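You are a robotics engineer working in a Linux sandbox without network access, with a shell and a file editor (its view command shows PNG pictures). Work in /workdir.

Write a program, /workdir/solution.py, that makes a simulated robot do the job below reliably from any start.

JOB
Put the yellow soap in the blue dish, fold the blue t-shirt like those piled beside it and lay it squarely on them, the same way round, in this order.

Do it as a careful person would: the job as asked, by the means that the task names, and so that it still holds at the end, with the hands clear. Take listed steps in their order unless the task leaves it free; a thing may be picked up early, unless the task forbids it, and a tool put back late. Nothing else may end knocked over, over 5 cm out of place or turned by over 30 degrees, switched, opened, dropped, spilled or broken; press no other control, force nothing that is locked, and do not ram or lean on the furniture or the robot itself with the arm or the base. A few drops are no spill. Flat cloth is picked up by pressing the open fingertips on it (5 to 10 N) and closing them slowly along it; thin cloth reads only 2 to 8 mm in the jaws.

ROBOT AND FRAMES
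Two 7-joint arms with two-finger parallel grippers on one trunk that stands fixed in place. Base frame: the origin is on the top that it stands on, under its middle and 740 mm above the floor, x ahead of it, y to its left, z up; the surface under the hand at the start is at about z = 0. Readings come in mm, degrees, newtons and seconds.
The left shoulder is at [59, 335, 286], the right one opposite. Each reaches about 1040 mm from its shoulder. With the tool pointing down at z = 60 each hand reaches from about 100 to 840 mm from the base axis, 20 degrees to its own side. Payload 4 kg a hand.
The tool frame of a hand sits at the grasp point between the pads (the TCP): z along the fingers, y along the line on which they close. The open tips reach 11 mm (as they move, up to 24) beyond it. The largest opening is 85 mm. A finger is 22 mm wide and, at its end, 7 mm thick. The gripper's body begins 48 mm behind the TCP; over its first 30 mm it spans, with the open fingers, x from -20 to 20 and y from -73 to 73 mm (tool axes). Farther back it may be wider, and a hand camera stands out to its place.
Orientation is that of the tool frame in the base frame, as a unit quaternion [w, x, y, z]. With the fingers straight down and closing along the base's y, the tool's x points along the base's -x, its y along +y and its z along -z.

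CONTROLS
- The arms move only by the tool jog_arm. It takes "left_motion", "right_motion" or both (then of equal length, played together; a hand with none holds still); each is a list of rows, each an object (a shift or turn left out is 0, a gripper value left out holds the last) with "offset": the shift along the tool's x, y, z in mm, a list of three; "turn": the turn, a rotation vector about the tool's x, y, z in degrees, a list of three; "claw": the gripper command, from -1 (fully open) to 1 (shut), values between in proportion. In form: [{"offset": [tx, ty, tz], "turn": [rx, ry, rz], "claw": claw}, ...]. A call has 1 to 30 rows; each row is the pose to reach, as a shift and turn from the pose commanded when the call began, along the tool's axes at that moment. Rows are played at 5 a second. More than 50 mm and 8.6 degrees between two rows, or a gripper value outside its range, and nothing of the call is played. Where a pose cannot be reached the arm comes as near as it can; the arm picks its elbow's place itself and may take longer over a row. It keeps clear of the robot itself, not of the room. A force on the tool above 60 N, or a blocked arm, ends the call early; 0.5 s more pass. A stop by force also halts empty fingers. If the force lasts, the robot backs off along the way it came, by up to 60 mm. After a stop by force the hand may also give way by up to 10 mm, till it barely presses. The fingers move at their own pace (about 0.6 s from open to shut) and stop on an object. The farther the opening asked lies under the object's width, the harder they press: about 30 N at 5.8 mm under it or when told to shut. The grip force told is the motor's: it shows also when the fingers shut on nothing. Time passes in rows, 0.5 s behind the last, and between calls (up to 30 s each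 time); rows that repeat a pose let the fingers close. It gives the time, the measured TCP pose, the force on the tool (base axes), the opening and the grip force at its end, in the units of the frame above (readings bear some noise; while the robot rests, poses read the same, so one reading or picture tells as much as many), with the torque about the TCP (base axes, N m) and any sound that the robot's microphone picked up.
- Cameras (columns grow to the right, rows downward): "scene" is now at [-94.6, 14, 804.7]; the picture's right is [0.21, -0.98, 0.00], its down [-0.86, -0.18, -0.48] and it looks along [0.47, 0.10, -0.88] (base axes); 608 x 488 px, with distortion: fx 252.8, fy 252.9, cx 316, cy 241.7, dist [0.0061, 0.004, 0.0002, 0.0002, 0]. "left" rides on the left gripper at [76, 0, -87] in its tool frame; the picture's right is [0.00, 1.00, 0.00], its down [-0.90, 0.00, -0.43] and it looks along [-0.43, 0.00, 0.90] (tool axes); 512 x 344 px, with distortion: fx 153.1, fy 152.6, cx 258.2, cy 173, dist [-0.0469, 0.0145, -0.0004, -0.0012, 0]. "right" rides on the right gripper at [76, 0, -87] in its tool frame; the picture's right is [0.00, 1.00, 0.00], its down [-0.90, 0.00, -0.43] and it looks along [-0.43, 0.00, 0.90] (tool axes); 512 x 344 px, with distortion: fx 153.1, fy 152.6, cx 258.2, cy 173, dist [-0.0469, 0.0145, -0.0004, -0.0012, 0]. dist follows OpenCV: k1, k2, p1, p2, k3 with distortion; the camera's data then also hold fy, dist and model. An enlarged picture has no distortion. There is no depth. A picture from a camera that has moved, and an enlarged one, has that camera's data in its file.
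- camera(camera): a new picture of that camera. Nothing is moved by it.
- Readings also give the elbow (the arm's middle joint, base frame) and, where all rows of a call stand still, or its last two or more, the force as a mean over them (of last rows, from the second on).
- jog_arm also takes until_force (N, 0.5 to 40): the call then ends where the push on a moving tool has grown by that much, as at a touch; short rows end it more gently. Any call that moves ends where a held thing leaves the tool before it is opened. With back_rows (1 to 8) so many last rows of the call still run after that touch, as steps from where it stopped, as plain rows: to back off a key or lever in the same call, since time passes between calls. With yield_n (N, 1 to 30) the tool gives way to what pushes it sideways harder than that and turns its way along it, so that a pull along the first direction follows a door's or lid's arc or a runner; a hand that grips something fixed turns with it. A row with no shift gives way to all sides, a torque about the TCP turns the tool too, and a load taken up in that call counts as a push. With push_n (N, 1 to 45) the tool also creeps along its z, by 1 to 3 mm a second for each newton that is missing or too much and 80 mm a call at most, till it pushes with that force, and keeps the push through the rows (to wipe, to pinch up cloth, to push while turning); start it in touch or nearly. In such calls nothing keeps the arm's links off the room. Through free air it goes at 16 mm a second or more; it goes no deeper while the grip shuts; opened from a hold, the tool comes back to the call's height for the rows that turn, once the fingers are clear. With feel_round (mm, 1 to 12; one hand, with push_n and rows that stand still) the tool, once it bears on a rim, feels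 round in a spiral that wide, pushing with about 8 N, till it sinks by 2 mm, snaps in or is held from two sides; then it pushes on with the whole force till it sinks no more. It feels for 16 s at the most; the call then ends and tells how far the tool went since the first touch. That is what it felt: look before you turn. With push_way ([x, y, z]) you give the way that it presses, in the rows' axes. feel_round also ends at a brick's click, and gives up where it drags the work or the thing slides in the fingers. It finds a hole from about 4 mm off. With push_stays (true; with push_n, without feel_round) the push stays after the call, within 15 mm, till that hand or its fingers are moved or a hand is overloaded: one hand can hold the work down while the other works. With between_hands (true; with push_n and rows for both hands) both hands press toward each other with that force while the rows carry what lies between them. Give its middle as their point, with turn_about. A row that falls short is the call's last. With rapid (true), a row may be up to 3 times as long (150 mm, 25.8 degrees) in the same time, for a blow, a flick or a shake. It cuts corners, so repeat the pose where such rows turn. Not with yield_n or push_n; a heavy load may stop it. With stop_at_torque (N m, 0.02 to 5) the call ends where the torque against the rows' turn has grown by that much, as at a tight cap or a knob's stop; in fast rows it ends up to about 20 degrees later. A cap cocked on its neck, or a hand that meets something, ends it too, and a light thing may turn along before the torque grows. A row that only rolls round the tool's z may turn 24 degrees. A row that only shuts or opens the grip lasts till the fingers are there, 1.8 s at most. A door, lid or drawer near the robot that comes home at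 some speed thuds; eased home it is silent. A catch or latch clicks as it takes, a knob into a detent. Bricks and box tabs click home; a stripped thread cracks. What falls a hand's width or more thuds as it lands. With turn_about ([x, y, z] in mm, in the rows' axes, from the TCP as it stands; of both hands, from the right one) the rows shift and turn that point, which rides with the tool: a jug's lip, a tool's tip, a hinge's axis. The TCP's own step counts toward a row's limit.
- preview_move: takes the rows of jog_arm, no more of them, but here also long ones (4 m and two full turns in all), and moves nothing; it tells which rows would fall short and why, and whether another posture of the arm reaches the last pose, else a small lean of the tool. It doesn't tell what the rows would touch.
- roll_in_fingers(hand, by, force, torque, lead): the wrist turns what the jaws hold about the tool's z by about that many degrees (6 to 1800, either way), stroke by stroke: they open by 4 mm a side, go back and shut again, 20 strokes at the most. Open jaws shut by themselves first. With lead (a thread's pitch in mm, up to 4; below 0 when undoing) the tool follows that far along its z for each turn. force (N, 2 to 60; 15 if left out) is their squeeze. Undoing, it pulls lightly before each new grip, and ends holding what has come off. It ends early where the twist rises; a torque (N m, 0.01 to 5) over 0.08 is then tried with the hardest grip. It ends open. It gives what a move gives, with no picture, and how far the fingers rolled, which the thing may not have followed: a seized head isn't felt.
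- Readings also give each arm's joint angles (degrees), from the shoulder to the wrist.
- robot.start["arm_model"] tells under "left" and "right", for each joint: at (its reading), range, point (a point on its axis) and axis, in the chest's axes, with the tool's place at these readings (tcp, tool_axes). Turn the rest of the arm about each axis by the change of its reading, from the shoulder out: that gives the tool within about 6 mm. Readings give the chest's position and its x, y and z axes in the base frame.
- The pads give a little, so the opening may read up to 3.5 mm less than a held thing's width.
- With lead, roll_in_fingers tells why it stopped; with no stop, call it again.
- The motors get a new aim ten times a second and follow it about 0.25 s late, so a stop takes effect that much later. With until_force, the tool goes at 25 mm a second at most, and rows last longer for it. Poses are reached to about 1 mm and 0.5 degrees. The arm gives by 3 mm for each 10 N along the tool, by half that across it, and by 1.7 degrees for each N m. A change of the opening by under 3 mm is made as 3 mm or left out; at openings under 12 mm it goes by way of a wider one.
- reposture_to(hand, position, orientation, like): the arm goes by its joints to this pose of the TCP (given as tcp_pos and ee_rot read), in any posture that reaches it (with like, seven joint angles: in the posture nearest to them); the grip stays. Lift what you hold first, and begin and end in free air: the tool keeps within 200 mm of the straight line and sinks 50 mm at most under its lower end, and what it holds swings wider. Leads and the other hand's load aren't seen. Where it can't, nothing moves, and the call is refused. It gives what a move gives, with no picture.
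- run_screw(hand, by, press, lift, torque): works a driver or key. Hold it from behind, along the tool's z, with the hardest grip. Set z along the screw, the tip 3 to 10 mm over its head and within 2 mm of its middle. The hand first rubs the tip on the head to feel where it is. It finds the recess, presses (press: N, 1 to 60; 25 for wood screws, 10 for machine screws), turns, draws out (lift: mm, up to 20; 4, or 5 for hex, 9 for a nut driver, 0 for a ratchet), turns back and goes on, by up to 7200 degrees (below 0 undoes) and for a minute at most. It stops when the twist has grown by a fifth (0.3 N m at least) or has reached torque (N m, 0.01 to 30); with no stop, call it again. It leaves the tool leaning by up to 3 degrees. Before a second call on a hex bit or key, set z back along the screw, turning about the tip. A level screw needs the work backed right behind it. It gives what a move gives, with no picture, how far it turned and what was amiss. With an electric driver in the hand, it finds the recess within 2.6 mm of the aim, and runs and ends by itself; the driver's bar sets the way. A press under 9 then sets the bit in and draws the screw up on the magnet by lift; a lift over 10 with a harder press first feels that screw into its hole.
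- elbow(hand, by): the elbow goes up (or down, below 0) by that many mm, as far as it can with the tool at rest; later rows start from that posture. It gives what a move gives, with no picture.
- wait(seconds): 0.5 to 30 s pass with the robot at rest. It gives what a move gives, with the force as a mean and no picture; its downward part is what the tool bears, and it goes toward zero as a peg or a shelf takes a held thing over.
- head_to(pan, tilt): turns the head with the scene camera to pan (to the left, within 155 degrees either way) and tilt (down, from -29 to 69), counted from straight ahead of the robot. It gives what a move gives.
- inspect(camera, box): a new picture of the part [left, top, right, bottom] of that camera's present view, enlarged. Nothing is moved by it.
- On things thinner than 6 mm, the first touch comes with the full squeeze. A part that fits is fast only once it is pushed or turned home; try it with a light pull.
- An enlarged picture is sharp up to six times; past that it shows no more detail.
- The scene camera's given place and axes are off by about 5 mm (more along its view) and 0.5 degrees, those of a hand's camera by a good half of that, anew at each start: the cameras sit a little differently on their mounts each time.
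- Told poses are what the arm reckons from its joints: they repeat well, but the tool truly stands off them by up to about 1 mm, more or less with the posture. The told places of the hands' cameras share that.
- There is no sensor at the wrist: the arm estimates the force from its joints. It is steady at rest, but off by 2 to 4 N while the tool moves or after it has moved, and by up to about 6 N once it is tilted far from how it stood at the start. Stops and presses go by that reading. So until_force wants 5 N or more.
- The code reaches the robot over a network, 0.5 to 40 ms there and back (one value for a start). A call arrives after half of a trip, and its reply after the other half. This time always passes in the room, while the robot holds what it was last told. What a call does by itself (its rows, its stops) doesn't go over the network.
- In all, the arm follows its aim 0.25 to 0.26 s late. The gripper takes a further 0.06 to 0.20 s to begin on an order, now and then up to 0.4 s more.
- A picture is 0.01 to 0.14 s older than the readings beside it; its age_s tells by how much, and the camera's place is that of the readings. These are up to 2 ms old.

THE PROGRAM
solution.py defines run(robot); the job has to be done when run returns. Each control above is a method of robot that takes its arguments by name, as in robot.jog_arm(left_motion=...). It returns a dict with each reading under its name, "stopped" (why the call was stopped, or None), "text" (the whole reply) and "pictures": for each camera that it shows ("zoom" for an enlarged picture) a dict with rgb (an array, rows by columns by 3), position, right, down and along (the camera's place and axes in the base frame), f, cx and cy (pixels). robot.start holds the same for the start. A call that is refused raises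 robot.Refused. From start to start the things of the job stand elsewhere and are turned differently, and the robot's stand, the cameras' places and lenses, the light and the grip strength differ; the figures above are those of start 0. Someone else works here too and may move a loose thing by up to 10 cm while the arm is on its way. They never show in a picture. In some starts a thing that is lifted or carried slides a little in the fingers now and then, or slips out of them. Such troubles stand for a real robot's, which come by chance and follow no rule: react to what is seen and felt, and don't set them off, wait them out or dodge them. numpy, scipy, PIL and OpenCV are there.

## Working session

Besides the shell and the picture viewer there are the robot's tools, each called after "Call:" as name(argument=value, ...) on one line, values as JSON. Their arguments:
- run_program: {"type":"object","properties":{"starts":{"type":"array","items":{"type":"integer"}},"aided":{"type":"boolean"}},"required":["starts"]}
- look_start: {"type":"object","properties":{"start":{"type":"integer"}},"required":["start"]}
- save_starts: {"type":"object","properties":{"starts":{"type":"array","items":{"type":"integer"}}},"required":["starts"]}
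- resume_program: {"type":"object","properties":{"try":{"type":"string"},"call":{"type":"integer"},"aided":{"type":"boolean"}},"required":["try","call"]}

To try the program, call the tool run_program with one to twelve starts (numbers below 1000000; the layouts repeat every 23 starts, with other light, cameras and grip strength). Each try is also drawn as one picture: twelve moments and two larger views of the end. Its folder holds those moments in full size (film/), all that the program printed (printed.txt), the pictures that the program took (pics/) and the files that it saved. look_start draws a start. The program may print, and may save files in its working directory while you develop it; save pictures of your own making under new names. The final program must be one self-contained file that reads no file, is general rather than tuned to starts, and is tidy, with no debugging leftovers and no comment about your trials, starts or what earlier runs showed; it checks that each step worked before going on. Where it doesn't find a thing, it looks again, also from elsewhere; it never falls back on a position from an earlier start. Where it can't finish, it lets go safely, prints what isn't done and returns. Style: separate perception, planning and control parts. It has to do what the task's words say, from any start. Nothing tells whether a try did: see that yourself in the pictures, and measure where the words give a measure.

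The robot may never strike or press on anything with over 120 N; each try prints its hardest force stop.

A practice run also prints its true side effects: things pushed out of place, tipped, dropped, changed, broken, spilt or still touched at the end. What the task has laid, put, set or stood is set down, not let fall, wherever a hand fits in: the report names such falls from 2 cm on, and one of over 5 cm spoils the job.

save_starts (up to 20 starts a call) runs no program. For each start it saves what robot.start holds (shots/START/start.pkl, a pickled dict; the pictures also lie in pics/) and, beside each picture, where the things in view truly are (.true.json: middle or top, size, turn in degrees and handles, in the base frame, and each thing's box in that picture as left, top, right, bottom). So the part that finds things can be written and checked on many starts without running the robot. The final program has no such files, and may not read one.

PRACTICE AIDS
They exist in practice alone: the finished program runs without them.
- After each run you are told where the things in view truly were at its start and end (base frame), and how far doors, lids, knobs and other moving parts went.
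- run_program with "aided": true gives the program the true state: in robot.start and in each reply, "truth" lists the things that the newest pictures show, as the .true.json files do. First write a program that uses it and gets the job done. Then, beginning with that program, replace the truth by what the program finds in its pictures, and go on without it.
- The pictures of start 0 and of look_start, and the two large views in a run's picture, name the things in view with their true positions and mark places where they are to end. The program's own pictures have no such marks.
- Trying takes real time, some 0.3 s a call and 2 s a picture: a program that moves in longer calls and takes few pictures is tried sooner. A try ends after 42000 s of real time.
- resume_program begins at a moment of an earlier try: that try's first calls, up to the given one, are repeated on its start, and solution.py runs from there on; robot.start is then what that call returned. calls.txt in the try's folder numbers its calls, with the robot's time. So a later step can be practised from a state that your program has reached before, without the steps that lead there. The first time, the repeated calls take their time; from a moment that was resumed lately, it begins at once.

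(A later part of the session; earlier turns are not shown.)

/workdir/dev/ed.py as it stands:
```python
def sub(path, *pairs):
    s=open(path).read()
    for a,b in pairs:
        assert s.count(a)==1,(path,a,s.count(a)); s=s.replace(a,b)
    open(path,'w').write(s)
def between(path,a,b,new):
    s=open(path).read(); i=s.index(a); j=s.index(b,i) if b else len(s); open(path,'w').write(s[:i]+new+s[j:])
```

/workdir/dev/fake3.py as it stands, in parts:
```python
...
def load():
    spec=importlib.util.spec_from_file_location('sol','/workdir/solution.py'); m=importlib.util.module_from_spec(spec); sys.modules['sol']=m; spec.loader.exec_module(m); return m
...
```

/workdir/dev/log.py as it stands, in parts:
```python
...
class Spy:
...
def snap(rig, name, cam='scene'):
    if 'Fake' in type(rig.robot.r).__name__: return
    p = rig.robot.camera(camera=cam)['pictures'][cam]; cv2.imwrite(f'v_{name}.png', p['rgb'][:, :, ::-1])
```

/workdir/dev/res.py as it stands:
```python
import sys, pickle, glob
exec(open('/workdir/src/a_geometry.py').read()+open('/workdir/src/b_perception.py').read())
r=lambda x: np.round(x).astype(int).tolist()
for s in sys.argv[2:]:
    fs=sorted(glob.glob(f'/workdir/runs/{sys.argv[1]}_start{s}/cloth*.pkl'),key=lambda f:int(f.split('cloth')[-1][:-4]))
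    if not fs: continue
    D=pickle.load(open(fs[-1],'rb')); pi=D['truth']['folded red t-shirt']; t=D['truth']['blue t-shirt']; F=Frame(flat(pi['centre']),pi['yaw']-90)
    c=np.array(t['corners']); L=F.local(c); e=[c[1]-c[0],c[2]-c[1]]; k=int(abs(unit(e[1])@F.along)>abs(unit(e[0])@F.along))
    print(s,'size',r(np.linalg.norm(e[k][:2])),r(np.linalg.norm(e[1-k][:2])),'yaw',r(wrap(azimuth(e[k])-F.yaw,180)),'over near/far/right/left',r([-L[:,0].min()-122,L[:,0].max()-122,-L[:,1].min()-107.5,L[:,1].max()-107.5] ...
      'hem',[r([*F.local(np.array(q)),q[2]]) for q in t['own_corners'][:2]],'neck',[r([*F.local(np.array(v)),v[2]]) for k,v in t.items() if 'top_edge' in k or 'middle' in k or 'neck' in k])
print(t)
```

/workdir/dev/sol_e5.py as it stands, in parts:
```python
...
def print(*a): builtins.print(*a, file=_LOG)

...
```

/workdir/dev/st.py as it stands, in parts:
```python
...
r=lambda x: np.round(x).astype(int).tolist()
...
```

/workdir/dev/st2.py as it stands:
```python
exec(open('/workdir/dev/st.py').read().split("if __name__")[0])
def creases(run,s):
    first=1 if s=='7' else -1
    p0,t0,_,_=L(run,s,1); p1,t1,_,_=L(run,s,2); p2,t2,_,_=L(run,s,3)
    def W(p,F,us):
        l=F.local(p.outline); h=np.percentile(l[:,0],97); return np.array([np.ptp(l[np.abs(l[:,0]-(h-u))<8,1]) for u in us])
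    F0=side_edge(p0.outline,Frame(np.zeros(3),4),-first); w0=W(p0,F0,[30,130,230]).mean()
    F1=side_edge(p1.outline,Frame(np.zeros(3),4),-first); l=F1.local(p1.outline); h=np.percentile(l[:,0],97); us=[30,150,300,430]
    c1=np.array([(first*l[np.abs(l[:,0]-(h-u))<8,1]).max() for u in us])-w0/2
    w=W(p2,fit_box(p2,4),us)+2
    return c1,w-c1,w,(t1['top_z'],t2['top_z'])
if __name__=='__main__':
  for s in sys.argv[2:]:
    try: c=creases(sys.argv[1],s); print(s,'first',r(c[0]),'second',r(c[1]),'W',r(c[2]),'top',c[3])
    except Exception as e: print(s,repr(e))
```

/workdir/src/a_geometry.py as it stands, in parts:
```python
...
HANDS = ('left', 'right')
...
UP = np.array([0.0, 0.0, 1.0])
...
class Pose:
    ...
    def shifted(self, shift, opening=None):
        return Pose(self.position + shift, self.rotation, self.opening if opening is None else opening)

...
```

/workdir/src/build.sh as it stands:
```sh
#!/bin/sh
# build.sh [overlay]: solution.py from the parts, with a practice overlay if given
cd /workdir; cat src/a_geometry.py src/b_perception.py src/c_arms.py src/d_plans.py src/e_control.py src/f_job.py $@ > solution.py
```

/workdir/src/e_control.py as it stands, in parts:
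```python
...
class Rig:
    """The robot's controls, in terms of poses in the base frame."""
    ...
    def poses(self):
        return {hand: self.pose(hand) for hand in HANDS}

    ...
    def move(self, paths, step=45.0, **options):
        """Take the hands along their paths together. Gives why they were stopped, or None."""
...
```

Call:
run_program(starts=[0,1,2,3,4,5,6,7,8,9,10,11], aided=true)

```text
start 0: the program ran to its end; ended at 294 s after 100 calls; force stops 0; side effects: none; picture: runs/013_start0/film.png
truly, at the start (base frame, mm): yellow soap middle [492.0, 411.0, 15.0], turned 65.0 degrees; stain soap dish top [495.0, 570.0, 4.0], turned 90.0 degrees; blue t-shirt middle [301.0, 69.0, 2.0], its own corners (two of the hem, then the upper outer ends) [[547.0, 269.0, 2.0], [573.0, -94.0, 3.0], [193.0, -213.0, 3.0], [155.0, 334.0, 3.0]], the middle of its top edge [78.0, 54.0, 2.0], 100% lying open; blue dish middle [495.0, 570.0, 11.0], turned 90.0 degrees; folded red t-shirt middle [199.0, 526.0, 31.0], turned 95.0 degrees; folded white t-shirt middle [197.0, 531.0, 10.0], turned 92.0 degrees
truly, at the end (base frame, mm): yellow soap middle [494.0, 571.0, 19.0], turned 180.0 degrees; stain soap dish top [495.0, 570.0, 4.0], turned 90.0 degrees; blue t-shirt middle [201.0, 534.0, 52.0], its own corners (two of the hem, then the upper outer ends) [[85.0, 458.0, 51.0], [87.0, 615.0, 46.0], [166.0, 496.0, 54.0], [144.0, 559.0, 47.0]], the middle of its top edge [76.0, 534.0, 43.0], 30% lying open; blue dish middle [495.0, 570.0, 11.0], turned 90.0 degrees; folded red t-shirt middle [199.0, 526.0, 31.0], turned 95.0 degrees; folded white t-shirt middle [197.0, 531.0, 10.0], turned 92.0 degrees

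start 1: the program ran to its end; ended at 314 s after 109 calls; force stops 0; side effects: none; picture: runs/013_start1/film.png
truly, at the start (base frame, mm): yellow soap middle [456.0, 457.0, 15.0], turned 105.0 degrees; stain soap dish top [495.0, 570.0, 4.0], turned 90.0 degrees; blue t-shirt middle [301.0, 69.0, 2.0], its own corners (two of the hem, then the upper outer ends) [[547.0, 269.0, 2.0], [573.0, -94.0, 3.0], [193.0, -213.0, 3.0], [155.0, 334.0, 3.0]], the middle of its top edge [78.0, 54.0, 2.0], 100% lying open; blue dish middle [495.0, 570.0, 11.0], turned 90.0 degrees; folded red t-shirt middle [231.0, 545.0, 31.0], turned 98.0 degrees; folded white t-shirt middle [228.0, 548.0, 10.0], turned 96.0 degrees
truly, at the end (base frame, mm): yellow soap middle [495.0, 572.0, 19.0], turned -180.0 degrees; stain soap dish top [495.0, 570.0, 4.0], turned 90.0 degrees; blue t-shirt middle [235.0, 549.0, 52.0], its own corners (two of the hem, then the upper outer ends) [[138.0, 453.0, 48.0], [121.0, 607.0, 48.0], [203.0, 508.0, 51.0], [162.0, 566.0, 48.0]], the middle of its top edge [107.0, 544.0, 41.0], 29% lying open; folded red t-shirt middle [231.0, 545.0, 31.0], turned 98.0 degrees; blue dish middle [495.0, 570.0, 11.0], turned 90.0 degrees; folded white t-shirt middle [228.0, 548.0, 10.0], turned 96.0 degrees

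start 2: the program ran to its end; ended at 296 s after 106 calls; force stops 0; side effects: none; picture: runs/013_start2/film.png
truly, at the start (base frame, mm): yellow soap middle [479.0, 376.0, 15.0], turned 100.0 degrees; stain soap dish top [495.0, 570.0, 4.0], turned 90.0 degrees; blue t-shirt middle [301.0, 69.0, 2.0], its own corners (two of the hem, then the upper outer ends) [[547.0, 269.0, 2.0], [573.0, -94.0, 3.0], [193.0, -213.0, 3.0], [155.0, 334.0, 3.0]], the middle of its top edge [78.0, 54.0, 2.0], 100% lying open; blue dish middle [495.0, 570.0, 11.0], turned 90.0 degrees; folded red t-shirt middle [266.0, 541.0, 31.0], turned 76.0 degrees; folded white t-shirt middle [270.0, 552.0, 10.0], turned 73.0 degrees
truly, at the end (base frame, mm): yellow soap middle [493.0, 569.0, 19.0], turned -180.0 degrees; stain soap dish top [494.0, 570.0, 4.0], turned 90.0 degrees; blue t-shirt middle [269.0, 543.0, 53.0], its own corners (two of the hem, then the upper outer ends) [[150.0, 493.0, 45.0], [177.0, 612.0, 48.0], [222.0, 499.0, 55.0], [226.0, 605.0, 56.0]], the middle of its top edge [151.0, 587.0, 40.0], 28% lying open; folded red t-shirt middle [266.0, 541.0, 31.0], turned 76.0 degrees; folded white t-shirt middle [270.0, 552.0, 10.0], turned 73.0 degrees; blue dish middle [494.0, 570.0, 11.0], turned 90.0 degrees

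start 3: the program ran to its end; ended at 282 s after 100 calls; force stops 0; side effects: none; picture: runs/013_start3/film.png
truly, at the start (base frame, mm): yellow soap middle [528.0, 432.0, 15.0], turned 123.0 degrees; stain soap dish top [495.0, 570.0, 4.0], turned 90.0 degrees; blue t-shirt middle [301.0, 69.0, 2.0], its own corners (two of the hem, then the upper outer ends) [[547.0, 269.0, 2.0], [573.0, -94.0, 3.0], [193.0, -213.0, 3.0], [155.0, 334.0, 3.0]], the middle of its top edge [78.0, 54.0, 2.0], 100% lying open; blue dish middle [495.0, 570.0, 11.0], turned 90.0 degrees; folded red t-shirt middle [265.0, 534.0, 31.0], turned 68.0 degrees; folded white t-shirt middle [269.0, 538.0, 10.0], turned 66.0 degrees
truly, at the end (base frame, mm): yellow soap middle [492.0, 571.0, 19.0], turned -180.0 degrees; stain soap dish top [494.0, 570.0, 4.0], turned 90.0 degrees; blue t-shirt middle [271.0, 537.0, 53.0], its own corners (two of the hem, then the upper outer ends) [[144.0, 510.0, 48.0], [212.0, 651.0, 47.0], [209.0, 532.0, 54.0], [223.0, 586.0, 48.0]], the middle of its top edge [151.0, 589.0, 36.0], 31% lying open; folded red t-shirt middle [265.0, 534.0, 31.0], turned 68.0 degrees; folded white t-shirt middle [269.0, 538.0, 10.0], turned 66.0 degrees; blue dish middle [494.0, 570.0, 11.0], turned 90.0 degrees

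start 4: the program ran to its end; ended at 300 s after 106 calls; force stops 0; side effects: none; picture: runs/013_start4/film.png
truly, at the start (base frame, mm): yellow soap middle [401.0, 341.0, 15.0], turned 95.0 degrees; stain soap dish top [495.0, 570.0, 4.0], turned 90.0 degrees; blue t-shirt middle [301.0, 69.0, 2.0], its own corners (two of the hem, then the upper outer ends) [[547.0, 270.0, 2.0], [573.0, -94.0, 3.0], [194.0, -213.0, 3.0], [155.0, 334.0, 3.0]], the middle of its top edge [78.0, 54.0, 2.0], 100% lying open; blue dish middle [495.0, 570.0, 11.0], turned 90.0 degrees; folded red t-shirt middle [231.0, 537.0, 31.0], turned 82.0 degrees; folded white t-shirt middle [234.0, 552.0, 10.0], turned 79.0 degrees
truly, at the end (base frame, mm): yellow soap middle [503.0, 566.0, 19.0], turned -179.0 degrees; stain soap dish top [499.0, 570.0, 4.0], turned 90.0 degrees; blue t-shirt middle [236.0, 540.0, 53.0], its own corners (two of the hem, then the upper outer ends) [[119.0, 464.0, 46.0], [162.0, 647.0, 45.0], [187.0, 522.0, 61.0], [185.0, 576.0, 47.0]], the middle of its top edge [105.0, 556.0, 35.0], 31% lying open; folded red t-shirt middle [231.0, 537.0, 31.0], turned 82.0 degrees; blue dish middle [499.0, 570.0, 11.0], turned 90.0 degrees; folded white t-shirt middle [234.0, 552.0, 10.0], turned 79.0 degrees

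start 5: the program ran to its end; ended at 303 s after 109 calls; force stops 0; side effects: none; picture: runs/013_start5/film.png
truly, at the start (base frame, mm): yellow soap middle [496.0, 413.0, 15.0], turned 75.0 degrees; stain soap dish top [495.0, 570.0, 4.0], turned 90.0 degrees; blue t-shirt middle [301.0, 69.0, 2.0], its own corners (two of the hem, then the upper outer ends) [[547.0, 270.0, 2.0], [573.0, -94.0, 3.0], [194.0, -213.0, 3.0], [155.0, 334.0, 3.0]], the middle of its top edge [78.0, 54.0, 2.0], 100% lying open; folded red t-shirt middle [248.0, 542.0, 31.0], turned 122.0 degrees; blue dish middle [495.0, 570.0, 11.0], turned 90.0 degrees; folded white t-shirt middle [246.0, 550.0, 10.0], turned 119.0 degrees
truly, at the end (base frame, mm): yellow soap middle [495.0, 568.0, 19.0], turned -180.0 degrees; stain soap dish top [495.0, 570.0, 4.0], turned 90.0 degrees; blue t-shirt middle [261.0, 540.0, 52.0], its own corners (two of the hem, then the upper outer ends) [[221.0, 405.0, 46.0], [126.0, 570.0, 46.0], [243.0, 493.0, 58.0], [198.0, 533.0, 46.0]], the middle of its top edge [168.0, 460.0, 43.0], 31% lying open; folded red t-shirt middle [248.0, 542.0, 31.0], turned 122.0 degrees; blue dish middle [495.0, 570.0, 11.0], turned 90.0 degrees; folded white t-shirt middle [246.0, 550.0, 10.0], turned 119.0 degrees

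start 6: the program ran to its end; ended at 287 s after 102 calls; force stops 0; side effects: none; picture: runs/013_start6/film.png
truly, at the start (base frame, mm): yellow soap middle [500.0, 337.0, 15.0], turned 95.0 degrees; stain soap dish top [495.0, 570.0, 4.0], turned 90.0 degrees; blue t-shirt middle [301.0, 69.0, 2.0], its own corners (two of the hem, then the upper outer ends) [[547.0, 270.0, 2.0], [573.0, -94.0, 3.0], [194.0, -213.0, 3.0], [155.0, 334.0, 3.0]], the middle of its top edge [78.0, 54.0, 2.0], 100% lying open; blue dish middle [495.0, 570.0, 11.0], turned 90.0 degrees; folded red t-shirt middle [268.0, 514.0, 31.0], turned 75.0 degrees; folded white t-shirt middle [272.0, 524.0, 10.0], turned 72.0 degrees
truly, at the end (base frame, mm): yellow soap middle [499.0, 569.0, 19.0], turned -180.0 degrees; stain soap dish top [497.0, 570.0, 4.0], turned 90.0 degrees; blue t-shirt middle [273.0, 517.0, 56.0], its own corners (two of the hem, then the upper outer ends) [[188.0, 539.0, 47.0], [195.0, 585.0, 50.0], [217.0, 488.0, 56.0], [284.0, 510.0, 46.0]], the middle of its top edge [153.0, 556.0, 37.0], 25% lying open; folded red t-shirt middle [268.0, 514.0, 31.0], turned 75.0 degrees; folded white t-shirt middle [272.0, 524.0, 10.0], turned 72.0 degrees; blue dish middle [497.0, 570.0, 11.0], turned 90.0 degrees

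start 7: the program ran to its end; ended at 302 s after 111 calls; force stops 0; side effects: none; picture: runs/013_start7/film.png
truly, at the start (base frame, mm): yellow soap middle [417.0, 294.0, 15.0], turned 83.0 degrees; stain soap dish top [495.0, 470.0, 4.0], turned 90.0 degrees; blue t-shirt middle [301.0, -31.0, 2.0], its own corners (two of the hem, then the upper outer ends) [[547.0, 169.0, 2.0], [573.0, -194.0, 3.0], [193.0, -313.0, 3.0], [155.0, 234.0, 3.0]], the middle of its top edge [78.0, -46.0, 2.0], 100% lying open; blue dish middle [495.0, 470.0, 11.0], turned 90.0 degrees; folded red t-shirt middle [263.0, 469.0, 31.0], turned 83.0 degrees; folded white t-shirt middle [266.0, 483.0, 10.0], turned 81.0 degrees
truly, at the end (base frame, mm): yellow soap middle [495.0, 468.0, 19.0], turned -180.0 degrees; stain soap dish top [495.0, 470.0, 4.0], turned 90.0 degrees; blue t-shirt middle [271.0, 470.0, 54.0], its own corners (two of the hem, then the upper outer ends) [[188.0, 356.0, 15.0], [188.0, 537.0, 49.0], [219.0, 452.0, 48.0], [204.0, 505.0, 49.0]], the middle of its top edge [140.0, 505.0, 36.0], 31% lying open; folded red t-shirt middle [263.0, 469.0, 31.0], turned 83.0 degrees; blue dish middle [495.0, 470.0, 11.0], turned 90.0 degrees; folded white t-shirt middle [266.0, 483.0, 10.0], turned 81.0 degrees

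start 8: the program ran to its end; ended at 300 s after 106 calls; force stops 0; side effects: none; picture: runs/013_start8/film.png
truly, at the start (base frame, mm): yellow soap middle [451.0, 337.0, 15.0], turned 118.0 degrees; stain soap dish top [495.0, 570.0, 4.0], turned 90.0 degrees; blue t-shirt middle [301.0, 69.0, 2.0], its own corners (two of the hem, then the upper outer ends) [[547.0, 269.0, 2.0], [573.0, -94.0, 3.0], [193.0, -213.0, 3.0], [155.0, 334.0, 3.0]], the middle of its top edge [78.0, 54.0, 2.0], 100% lying open; folded red t-shirt middle [261.0, 531.0, 31.0], turned 104.0 degrees; blue dish middle [495.0, 570.0, 11.0], turned 90.0 degrees; folded white t-shirt middle [259.0, 533.0, 10.0], turned 101.0 degrees
truly, at the end (base frame, mm): yellow soap middle [499.0, 568.0, 19.0], turned -180.0 degrees; stain soap dish top [497.0, 570.0, 4.0], turned 90.0 degrees; blue t-shirt middle [279.0, 532.0, 53.0], its own corners (two of the hem, then the upper outer ends) [[195.0, 444.0, 50.0], [159.0, 575.0, 51.0], [257.0, 465.0, 66.0], [225.0, 565.0, 51.0]], the middle of its top edge [160.0, 486.0, 43.0], 29% lying open; folded red t-shirt middle [261.0, 531.0, 31.0], turned 104.0 degrees; folded white t-shirt middle [259.0, 533.0, 10.0], turned 101.0 degrees; blue dish middle [497.0, 570.0, 11.0], turned 90.0 degrees

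start 9: the program ran to its end; ended at 366 s after 139 calls; force stops 0; side effects: none; picture: runs/013_start9/film.png
truly, at the start (base frame, mm): yellow soap middle [403.0, 355.0, 15.0], turned 93.0 degrees; stain soap dish top [495.0, 570.0, 4.0], turned 90.0 degrees; blue t-shirt middle [301.0, 69.0, 2.0], its own corners (two of the hem, then the upper outer ends) [[547.0, 270.0, 2.0], [573.0, -94.0, 3.0], [194.0, -213.0, 3.0], [155.0, 334.0, 3.0]], the middle of its top edge [78.0, 54.0, 2.0], 100% lying open; blue dish middle [495.0, 570.0, 11.0], turned 90.0 degrees; folded red t-shirt middle [249.0, 512.0, 31.0], turned 86.0 degrees; folded white t-shirt middle [251.0, 524.0, 10.0], turned 84.0 degrees
truly, at the end (base frame, mm): yellow soap middle [495.0, 569.0, 19.0], turned -180.0 degrees; stain soap dish top [495.0, 570.0, 4.0], turned 90.0 degrees; blue t-shirt middle [249.0, 508.0, 58.0], its own corners (two of the hem, then the upper outer ends) [[154.0, 481.0, 46.0], [167.0, 576.0, 47.0], [187.0, 490.0, 77.0], [250.0, 469.0, 55.0]], the middle of its top edge [121.0, 523.0, 32.0], 26% lying open; folded red t-shirt middle [249.0, 512.0, 31.0], turned 86.0 degrees; folded white t-shirt middle [251.0, 524.0, 10.0], turned 84.0 degrees; blue dish middle [495.0, 570.0, 11.0], turned 90.0 degrees

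start 10: the program ran to its end; ended at 312 s after 108 calls; force stops 0; side effects: none; picture: runs/013_start10/film.png
truly, at the start (base frame, mm): yellow soap middle [436.0, 415.0, 15.0], turned 83.0 degrees; stain soap dish top [495.0, 570.0, 4.0], turned 90.0 degrees; blue t-shirt middle [301.0, 69.0, 2.0], its own corners (two of the hem, then the upper outer ends) [[547.0, 270.0, 2.0], [573.0, -94.0, 3.0], [194.0, -213.0, 3.0], [155.0, 334.0, 3.0]], the middle of its top edge [78.0, 54.0, 2.0], 100% lying open; blue dish middle [495.0, 570.0, 11.0], turned 90.0 degrees; folded red t-shirt middle [210.0, 531.0, 31.0], turned 91.0 degrees; folded white t-shirt middle [212.0, 539.0, 10.0], turned 88.0 degrees
truly, at the end (base frame, mm): yellow soap middle [502.0, 568.0, 19.0], turned -179.0 degrees; stain soap dish top [498.0, 570.0, 4.0], turned 90.0 degrees; blue t-shirt middle [209.0, 536.0, 52.0], its own corners (two of the hem, then the upper outer ends) [[112.0, 395.0, 16.0], [129.0, 602.0, 60.0], [154.0, 539.0, 55.0], [135.0, 560.0, 49.0]], the middle of its top edge [82.0, 551.0, 32.0], 31% lying open; blue dish middle [498.0, 570.0, 11.0], turned 90.0 degrees; folded red t-shirt middle [210.0, 531.0, 31.0], turned 91.0 degrees; folded white t-shirt middle [212.0, 539.0, 10.0], turned 88.0 degrees

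start 11: the program ran to its end; ended at 322 s after 113 calls; force stops 0; side effects: none; picture: runs/013_start11/film.png
truly, at the start (base frame, mm): yellow soap middle [480.0, 402.0, 15.0], turned 113.0 degrees; stain soap dish top [495.0, 570.0, 4.0], turned 90.0 degrees; blue t-shirt middle [301.0, 69.0, 2.0], its own corners (two of the hem, then the upper outer ends) [[547.0, 269.0, 2.0], [573.0, -94.0, 3.0], [193.0, -213.0, 3.0], [155.0, 334.0, 3.0]], the middle of its top edge [78.0, 54.0, 2.0], 100% lying open; folded red t-shirt middle [252.0, 528.0, 31.0], turned 95.0 degrees; folded white t-shirt middle [250.0, 533.0, 10.0], turned 92.0 degrees; blue dish middle [495.0, 570.0, 11.0], turned 90.0 degrees
truly, at the end (base frame, mm): yellow soap middle [496.0, 569.0, 19.0], turned 179.0 degrees; stain soap dish top [495.0, 570.0, 4.0], turned 90.0 degrees; blue t-shirt middle [259.0, 526.0, 53.0], its own corners (two of the hem, then the upper outer ends) [[161.0, 444.0, 49.0], [170.0, 599.0, 46.0], [200.0, 480.0, 58.0], [209.0, 566.0, 47.0]], the middle of its top edge [127.0, 507.0, 34.0], 30% lying open; folded red t-shirt middle [252.0, 528.0, 31.0], turned 95.0 degrees; folded white t-shirt middle [250.0, 533.0, 10.0], turned 92.0 degrees; blue dish middle [495.0, 570.0, 11.0], turned 90.0 degrees
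```

```bash
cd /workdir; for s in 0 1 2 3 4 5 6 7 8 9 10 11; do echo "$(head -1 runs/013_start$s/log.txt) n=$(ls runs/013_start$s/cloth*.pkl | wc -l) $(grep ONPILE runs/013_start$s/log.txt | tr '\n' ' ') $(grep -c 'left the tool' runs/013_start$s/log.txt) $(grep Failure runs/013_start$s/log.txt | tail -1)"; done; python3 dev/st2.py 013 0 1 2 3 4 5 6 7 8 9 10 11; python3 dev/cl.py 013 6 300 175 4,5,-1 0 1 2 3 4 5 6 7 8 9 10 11
```

```text
0 C {'slide': 0} 10 n=6 ONPILE [-1, 5] [-2, 251, 228]  1 
1 N {'slide': 5} 14 n=7 ONPILE [1, 3] [-3, 248, 224] ONPILE [1, 2] [-3, 247, 224]  1 
2 B {'slide': 9} 10 n=7 ONPILE [0, -1] [-3, 244, 212] ONPILE [0, -1] [-3, 244, 212]  1 
3 B {'slide': 0} 14 n=6 ONPILE [3, 4] [-3, 252, 221]  1 
4 N {'slide': 5} 10 n=7 ONPILE [2, 2] [2, 250, 228] ONPILE [2, 1] [2, 249, 227]  1 
5 H {'slide': 9} 14 n=7 ONPILE [6, -14] [7, 247, 236] ONPILE [5, -12] [6, 246, 234]  0 
6 C {'slide': 0} 10 n=6 ONPILE [0, 4] [-6, 244, 196]  0 
7 H {'slide': 5} 14 n=7 ONPILE [3, -2] [-3, 250, 228] ONPILE [2, -2] [-3, 249, 229]  0 
8 B {'slide': 9} 10 n=7 ONPILE [13, -4] [3, 247, 225] ONPILE [11, -4] [3, 247, 224]  0 
9 C {'slide': 0} 14 n=6 ONPILE [-3, -3] [-5, 248, 199]  1 
10 C {'slide': 5} 10 n=7 ONPILE [0, 0] [-3, 252, 240] ONPILE [0, 3] [-2, 254, 240]  0 
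11 B {'slide': 9} 14 n=7 ONPILE [3, -3] [3, 253, 218] ONPILE [2, -3] [3, 252, 217]  1 
0 first [109, 110, 110, 106] second [107, 105, 103, 104] W [216, 215, 213, 210] top (19.0, 24.0)
1 first [103, 104, 108, 110] second [105, 106, 103, 103] W [208, 210, 211, 212] top (23.0, 24.0)
2 first [91, 93, 93, 89] second [99, 100, 102, 102] W [190, 193, 195, 191] top (30.0, 25.0)
3 first [105, 107, 109, 108] second [106, 104, 102, 103] W [212, 211, 211, 211] top (29.0, 25.0)
4 first [112, 112, 114, 110] second [109, 103, 97, 100] W [221, 215, 210, 210] top (20.0, 27.0)
5 first [114, 113, 106, 102] second [109, 111, 113, 108] W [224, 224, 219, 209] top (35.0, 35.0)
6 first [94, 96, 93, 93] second [76, 74, 71, 67] W [170, 170, 165, 161] top (21.0, 55.0)
7 first [111, 111, 111, 110] second [107, 107, 106, 107] W [217, 218, 217, 217] top (20.0, 25.0)
8 first [102, 101, 100, 97] second [105, 105, 105, 108] W [207, 206, 205, 205] top (18.0, 24.0)
9 first [107, 106, 105, 99] second [76, 75, 62, 57] W [183, 181, 167, 156] top (34.0, 50.0)
10 first [109, 111, 112, 113] second [110, 106, 100, 102] W [219, 217, 212, 215] top (41.0, 42.0)
11 first [105, 103, 101, 98] second [104, 105, 105, 105] W [209, 208, 205, 203] top (29.0, 23.0)
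```

View /workdir/dev/m.png

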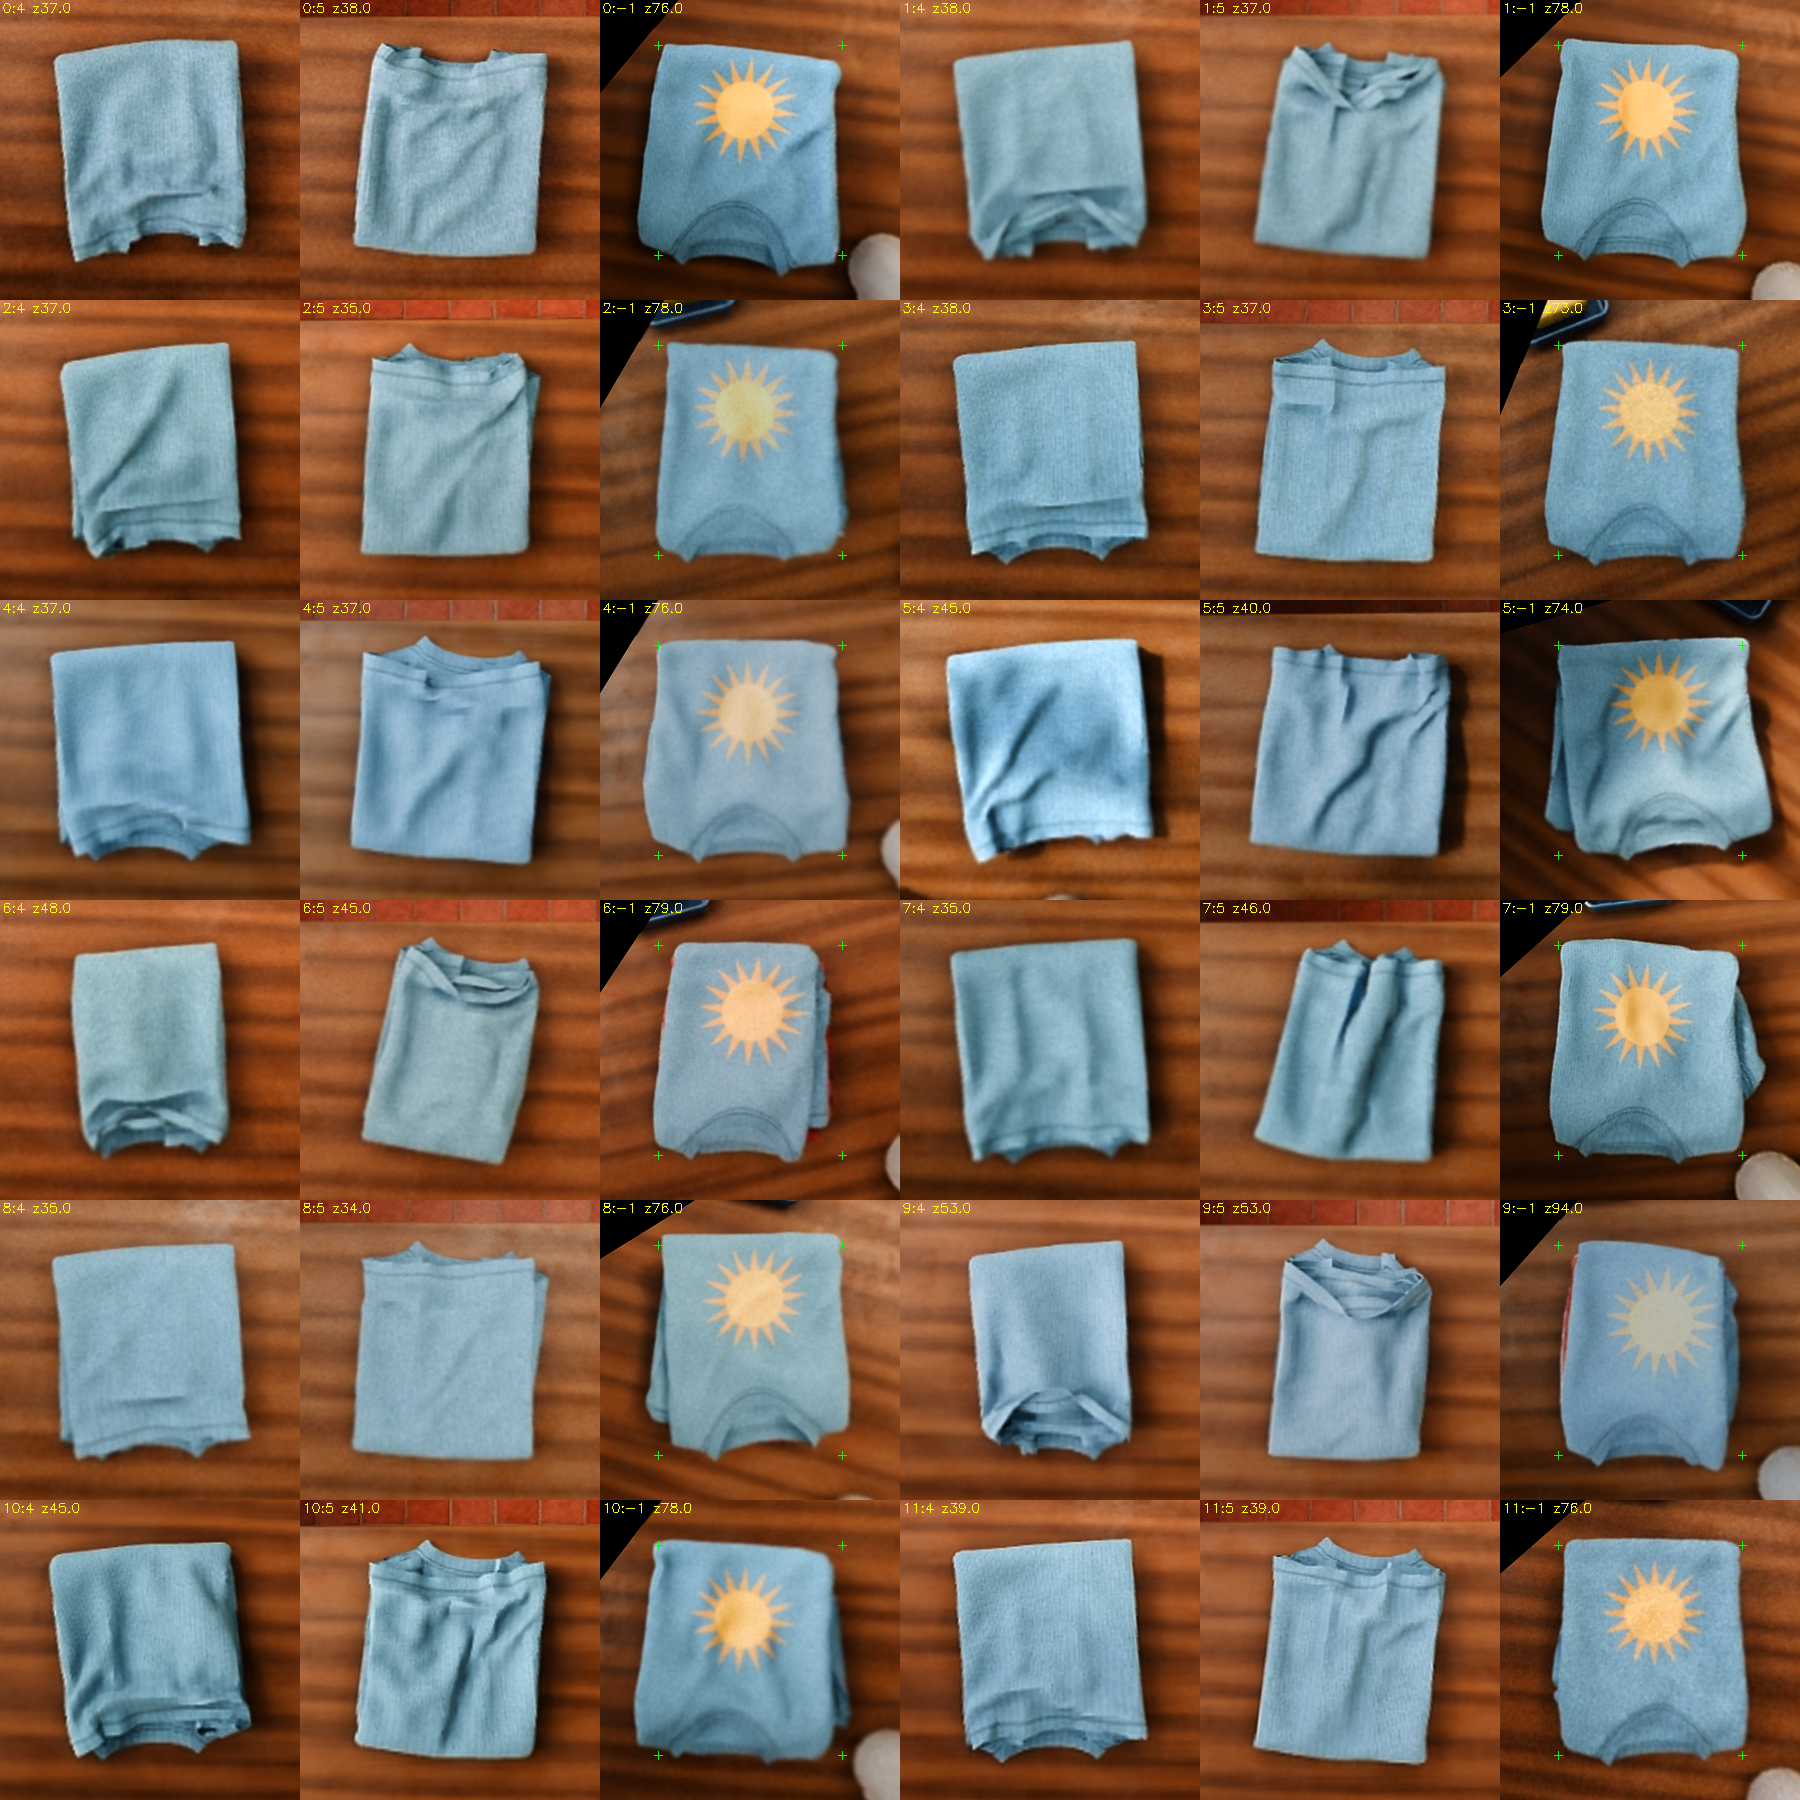

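```bash
cd /workdir; python3 - <<'E'
exec(open('/workdir/dev/st.py').read().split("if __name__")[0])
for run,ss in (('013','0 1 4 2 6 9 8 11'),('012','2 9 11')):
  for s in ss.split():
    o=[run,s]
    for k in (2,3):
        t=pickle.load(open(f'/workdir/runs/{run}_start{s}/cloth{k}.pkl','rb'))['truth']['blue t-shirt']; c=np.array(t['own_corners'])
        o+=['| neck',r(t['neck'][:2]),'hemL',r(c[0]),'hemR',r(c[1]),'cufR',r(c[2]),'cufL',r(c[3])]
    print(*o)
E
for s in 6 9; do echo; echo == $s; grep -A2 push_n runs/013_start$s/log.txt | head -7 | cut -c1-140; done; python3 dev/cl.py 013 4 450 290 2,3 2 6 9 0
```

```text
013 0 | neck [79, 6] hemL [547, 222, 2] hemR [560, -8, 16] cufR [182, 60, 16] cufL [155, 287, 2] | neck [79, 12] hemL [555, 83, 14] hemR [560, -8, 16] cufR [184, 61, 13] cufL [177, -38, 15]
013 1 | neck [82, 14] hemL [556, 218, 2] hemR [560, -1, 16] cufR [179, 64, 21] cufL [165, 292, 2] | neck [83, 19] hemL [562, 76, 16] hemR [560, 0, 16] cufR [182, 56, 18] cufL [180, -38, 13]
013 4 | neck [81, 13] hemL [552, 224, 2] hemR [559, -8, 17] cufR [187, 57, 16] cufL [160, 293, 2] | neck [81, 21] hemL [557, 90, 11] hemR [559, -4, 15] cufR [186, 58, 13] cufL [178, -31, 12]
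013 2 | neck [81, 14] hemL [551, 224, 2] hemR [553, 34, 16] cufR [210, 93, 19] cufL [161, 294, 2] | neck [82, 20] hemL [556, 73, 17] hemR [554, 32, 16] cufR [216, 88, 11] cufL [178, -38, 13]
013 6 | neck [81, 7] hemL [554, 214, 2] hemR [555, 12, 17] cufR [185, 96, 9] cufL [162, 286, 2] | neck [82, 14] hemL [532, 18, 16] hemR [554, 16, 16] cufR [184, 54, 16] cufL [260, 31, 48]
013 9 | neck [81, 6] hemL [550, 218, 2] hemR [560, -9, 15] cufR [170, 59, 9] cufL [159, 287, 2] | neck [81, 10] hemL [533, 19, 16] hemR [560, -5, 15] cufR [172, 59, 9] cufL [288, 48, 49]
013 8 | neck [82, 3] hemL [553, 210, 2] hemR [561, -2, 18] cufR [181, 78, 13] cufL [162, 282, 2] | neck [83, 6] hemL [558, 59, 11] hemR [562, -2, 18] cufR [181, 74, 11] cufL [180, -49, 10]
013 11 | neck [83, 6] hemL [554, 216, 2] hemR [562, -5, 16] cufR [177, 78, 10] cufL [162, 286, 2] | neck [84, 8] hemL [560, 71, 18] hemR [562, -4, 16] cufR [178, 66, 8] cufL [186, -55, 15]
012 2 | neck [80, 18] hemL [553, 225, 2] hemR [556, 7, 12] cufR [202, 88, 31] cufL [162, 297, 2] | neck [81, 21] hemL [537, 31, 8] hemR [556, 13, 10] cufR [216, 66, 16] cufL [240, -38, 9]
012 9 | neck [80, 5] hemL [549, 216, 2] hemR [557, 2, 18] cufR [190, 106, 16] cufL [159, 284, 2] | neck [80, 9] hemL [553, 48, 16] hemR [558, 6, 18] cufR [191, 97, 16] cufL [226, -34, 29]
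012 11 | neck [84, 8] hemL [557, 212, 2] hemR [554, 18, 17] cufR [188, 102, 15] cufL [167, 287, 2] | neck [85, 12] hemL [563, 82, 17] hemR [556, 21, 17] cufR [190, 95, 14] cufL [186, -44, 11]

== 6
42 jog t=94.6 real=698 L[217, -179, 26] F[1, -2, 6] w=4.4 g=4.5 R[552, -68, 26] F[0, -2, 7] w=4.8 g=7.1 push_n 
43 jog t=98.1 real=1008 L[195, 37, 33] F[1, 0, -1] w=4.4 g=3.9 R[543, -24, 32] F[1, 0, 2] w=4.8 g=6.9 
44 jog t=100.7 real=1142 L[195, 61, 121] F[0, -1, -2] w=40.4 g=0.1 R[543, 1, 121] F[2, 1, 0] w=39.6 g=0.0 
--
53 jog t=126.1 real=1422 L[534, 188, 26] F[1, 2, 8] w=4.8 g=4.8 R[188, 261, 26] F[0, 3, 6] w=1.6 g=32.4 push_n 
54 jog t=129.4 real=1608 L[537, 86, 33] F[-1, 1, -1] w=4.8 g=5.7 R[195, -9, 34] F[1, 1, 2] w=1.6 g=32.4 
55 jog t=131.9 real=1713 L[539, 62, 122] F[0, 0, -2] w=39.6 g=0.0 R[198, -33, 121] F[1, 0, 0] w=39.6 g=0.1 

== 9
80 jog t=177.2 real=1026 L[222, -177, 26] F[1, -2, 6] w=4.9 g=3.8 R[558, -69, 26] F[0, -2, 7] w=4.9 g=3.9 push_n 
81 jog t=180.7 real=1203 L[201, 36, 33] F[0, -1, 0] w=4.6 g=3.2 R[548, -22, 32] F[-1, -1, 1] w=4.6 g=2.9 
82 jog t=183.2 real=1288 L[200, 60, 122] F[-2, 0, 1] w=40.3 g=0.0 R[548, 3, 122] F[1, -1, 0] w=40.3 g=0.0 
--
91 jog t=208.2 real=1531 L[538, 196, 26] F[-2, 4, 7] w=4.2 g=3.9 R[184, 266, 26] F[2, 0, 7] w=1.5 g=25.6 push_n 
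92 jog t=211.5 real=1690 L[542, 90, 33] F[-2, 1, 1] w=4.6 g=4.5 R[196, -16, 33] F[0, -1, 1] w=1.5 g=25.6 
93 jog t=214.1 real=1803 L[545, 64, 121] F[0, 2, 1] w=39.9 g=0.0 R[200, -39, 121] F[0, -1, -1] w=39.5 g=0.0 
```

View /workdir/dev/m.png

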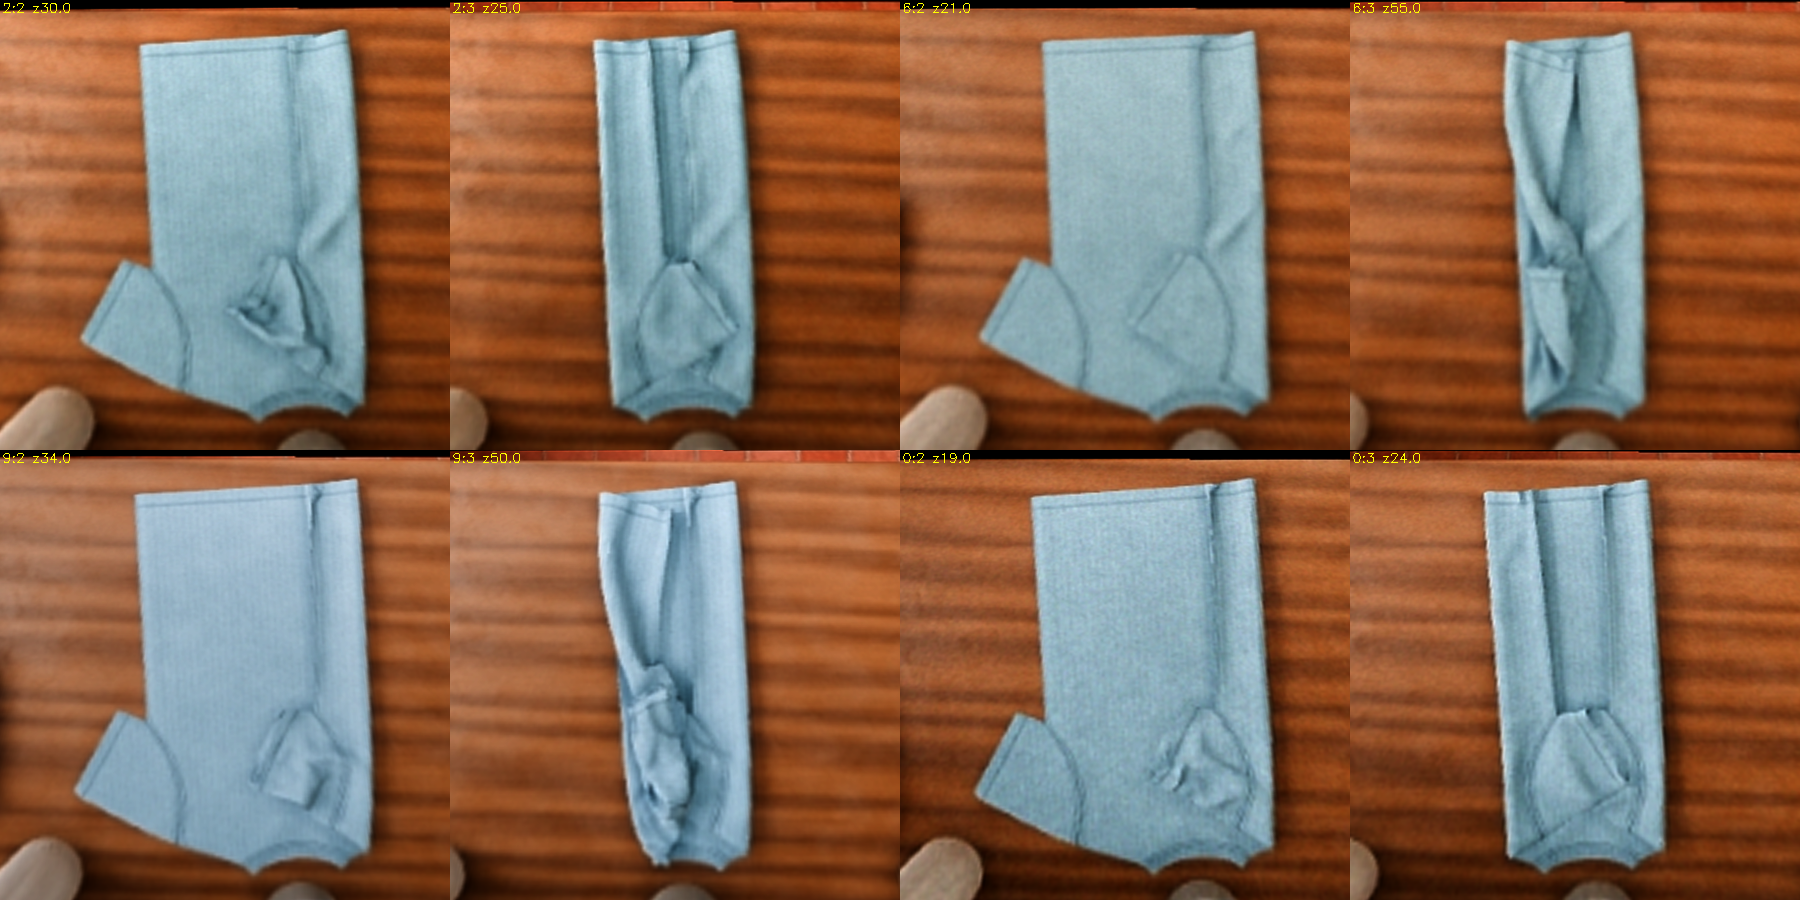

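```bash
cd /workdir; sed -n 50,57p runs/013_start6/calls.txt | cut -c1-150; for run in 012 013; do for s in 0 1 2 3 4 5 6 7 8 9 10 11; do echo "$run $s: $(grep push_n runs/${run}_start$s/log.txt | grep 'L\[.*R\[' | sed 's/F\[[^]]*\]//g; s/.*real=[0-9]* //; s/[LR]\[[^]]*\]//g; s/push_n//; s/w=//g; s/ g=/\//g' | tr -s ' ' | tr '\n' '|')"; done; done
cat > dev/o_r1.py <<'E'
def run(robot):
    rig = Rig(Spy(robot)); P = rig.poses(); ahead = np.array([0.07, -1, 0])
    snap(rig, 'a0', 'right')
    for k, (a, up, w) in enumerate(((0, 0, 16), (12, 2, 40), (34, 8, 40), (26, 25, 40), (26, 85, 40), (26, 85, 85), (26, 150, 85))):
        rig.move({h: [P[h].shifted(a * ahead + up * UP, w)] for h in HANDS}, 25.0); snap(rig, f'a{k + 1}', 'right')
E
src/build.sh dev/log.py dev/o_r1.py
```

```text
50 118.4 s reposture_to
51 121.7 s jog_arm
52 123.2 s jog_arm
53 126.1 s jog_arm
54 129.4 s jog_arm
55 131.9 s jog_arm
56 135.7 s jog_arm
57 138.6 s reposture_to
012 0:  3.6/9.8 4.3/5.6 | 4.3/8.4 3.2/5.8 | 4.0/29.8 7.2/15.6 | 7.6/15.7 7.9/18.1 |
012 1:  2.4/39.3 4.8/7.8 | 3.2/39.9 3.2/4.2 | 7.6/18.0 4.4/8.0 |
012 2:  1.7/32.4 3.5/7.3 | 4.9/6.9 4.1/5.8 | 4.1/31.5 5.2/8.9 | 7.5/17.2 7.5/13.8 |
012 3:  3.6/5.7 4.8/6.5 | 4.4/8.2 2.4/39.3 | 4.4/6.2 4.4/8.9 | 7.6/17.5 7.2/17.6 |
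012 4:  4.1/4.9 3.7/6.4 | 3.1/2.9 3.7/8.6 | 4.8/6.9 4.1/27.2 | 6.8/23.1 8.2/11.4 |
012 5:  4.4/2.4 3.2/21.1 | 2.4/20.4 3.6/2.7 | 6.0/7.3 6.0/7.7 | 6.8/6.5 7.2/8.3 |
012 6: 
012 7:  4.6/8.3 3.0/3.5 | 2.7/28.3 4.6/3.9 | 4.6/8.1 4.9/3.1 | 3.4/28.7 7.2/11.3 |
012 8:  5.3/4.0 4.3/3.3 | 4.3/3.3 2.4/21.5 | 4.1/21.6 3.6/22.0 | 7.9/18.0 8.4/18.7 |
012 9:  2.3/25.9 2.7/26.0 | 4.6/4.6 1.9/25.8 | 5.3/4.4 4.9/25.3 | 8.0/21.8 8.7/15.7 |
012 10:  2.3/36.8 4.0/6.5 | 2.1/37.0 3.6/6.9 | 5.7/8.2 4.8/6.5 | 7.1/14.1 7.1/13.2 |
012 11:  2.0/29.7 2.8/29.6 | 4.4/4.7 3.6/4.7 | 6.0/9.5 4.8/5.0 | 8.0/15.4 9.6/29.1 |
013 0:  2.9/5.6 4.7/6.9 | 3.6/29.6 3.6/10.3 | 4.0/29.9 4.3/29.8 | 8.3/18.4 7.6/16.7 |
013 1:  2.4/40.1 4.8/7.5 | 4.4/9.2 2.8/39.9 | 6.0/10.6 5.6/7.9 | 8.0/18.9 8.0/15.1 |
013 2:  1.7/31.4 4.1/5.0 | 4.1/9.2 4.1/8.7 | 4.9/31.5 6.1/12.2 | 8.4/16.4 8.1/13.6 |
013 3:  3.2/5.0 2.8/39.4 | 4.8/4.4 2.8/39.6 | 4.4/4.0 4.4/39.6 | 7.2/15.4 8.0/17.5 |
013 4:  3.7/8.2 3.7/5.3 | 2.7/4.7 3.7/5.3 | 3.7/26.7 3.7/27.0 | 7.5/10.4 8.5/17.3 |
013 5:  4.8/3.1 4.4/2.7 | 4.8/4.0 4.4/2.9 | 4.8/21.0 4.4/20.8 | 8.0/18.2 6.8/17.3 |
013 6:  4.4/4.5 4.8/7.1 | 4.8/4.8 1.6/32.4 | 6.4/9.7 5.2/6.9 | 8.4/15.9 7.6/13.0 |
013 7:  4.2/4.1 2.3/27.8 | 3.4/5.4 4.2/5.0 | 4.6/4.3 4.6/27.8 | 6.8/22.6 8.0/12.6 |
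013 8:  4.3/3.9 3.6/21.5 | 4.1/3.3 3.1/22.0 | 3.6/21.7 6.0/5.2 | 7.7/17.7 9.1/21.4 |
013 9:  4.9/3.8 4.9/3.9 | 4.2/3.9 1.5/25.6 | 5.3/6.0 4.6/5.7 | 8.0/13.7 8.4/10.3 |
013 10:  1.7/36.8 2.7/36.9 | 4.4/8.0 3.1/4.5 | 4.4/8.3 5.2/6.4 | 8.4/15.2 7.1/10.8 |
013 11:  2.8/30.5 4.4/4.3 | 4.4/4.6 3.2/29.6 | 5.6/5.5 4.8/7.6 | 7.2/10.8 7.6/23.2 |
```

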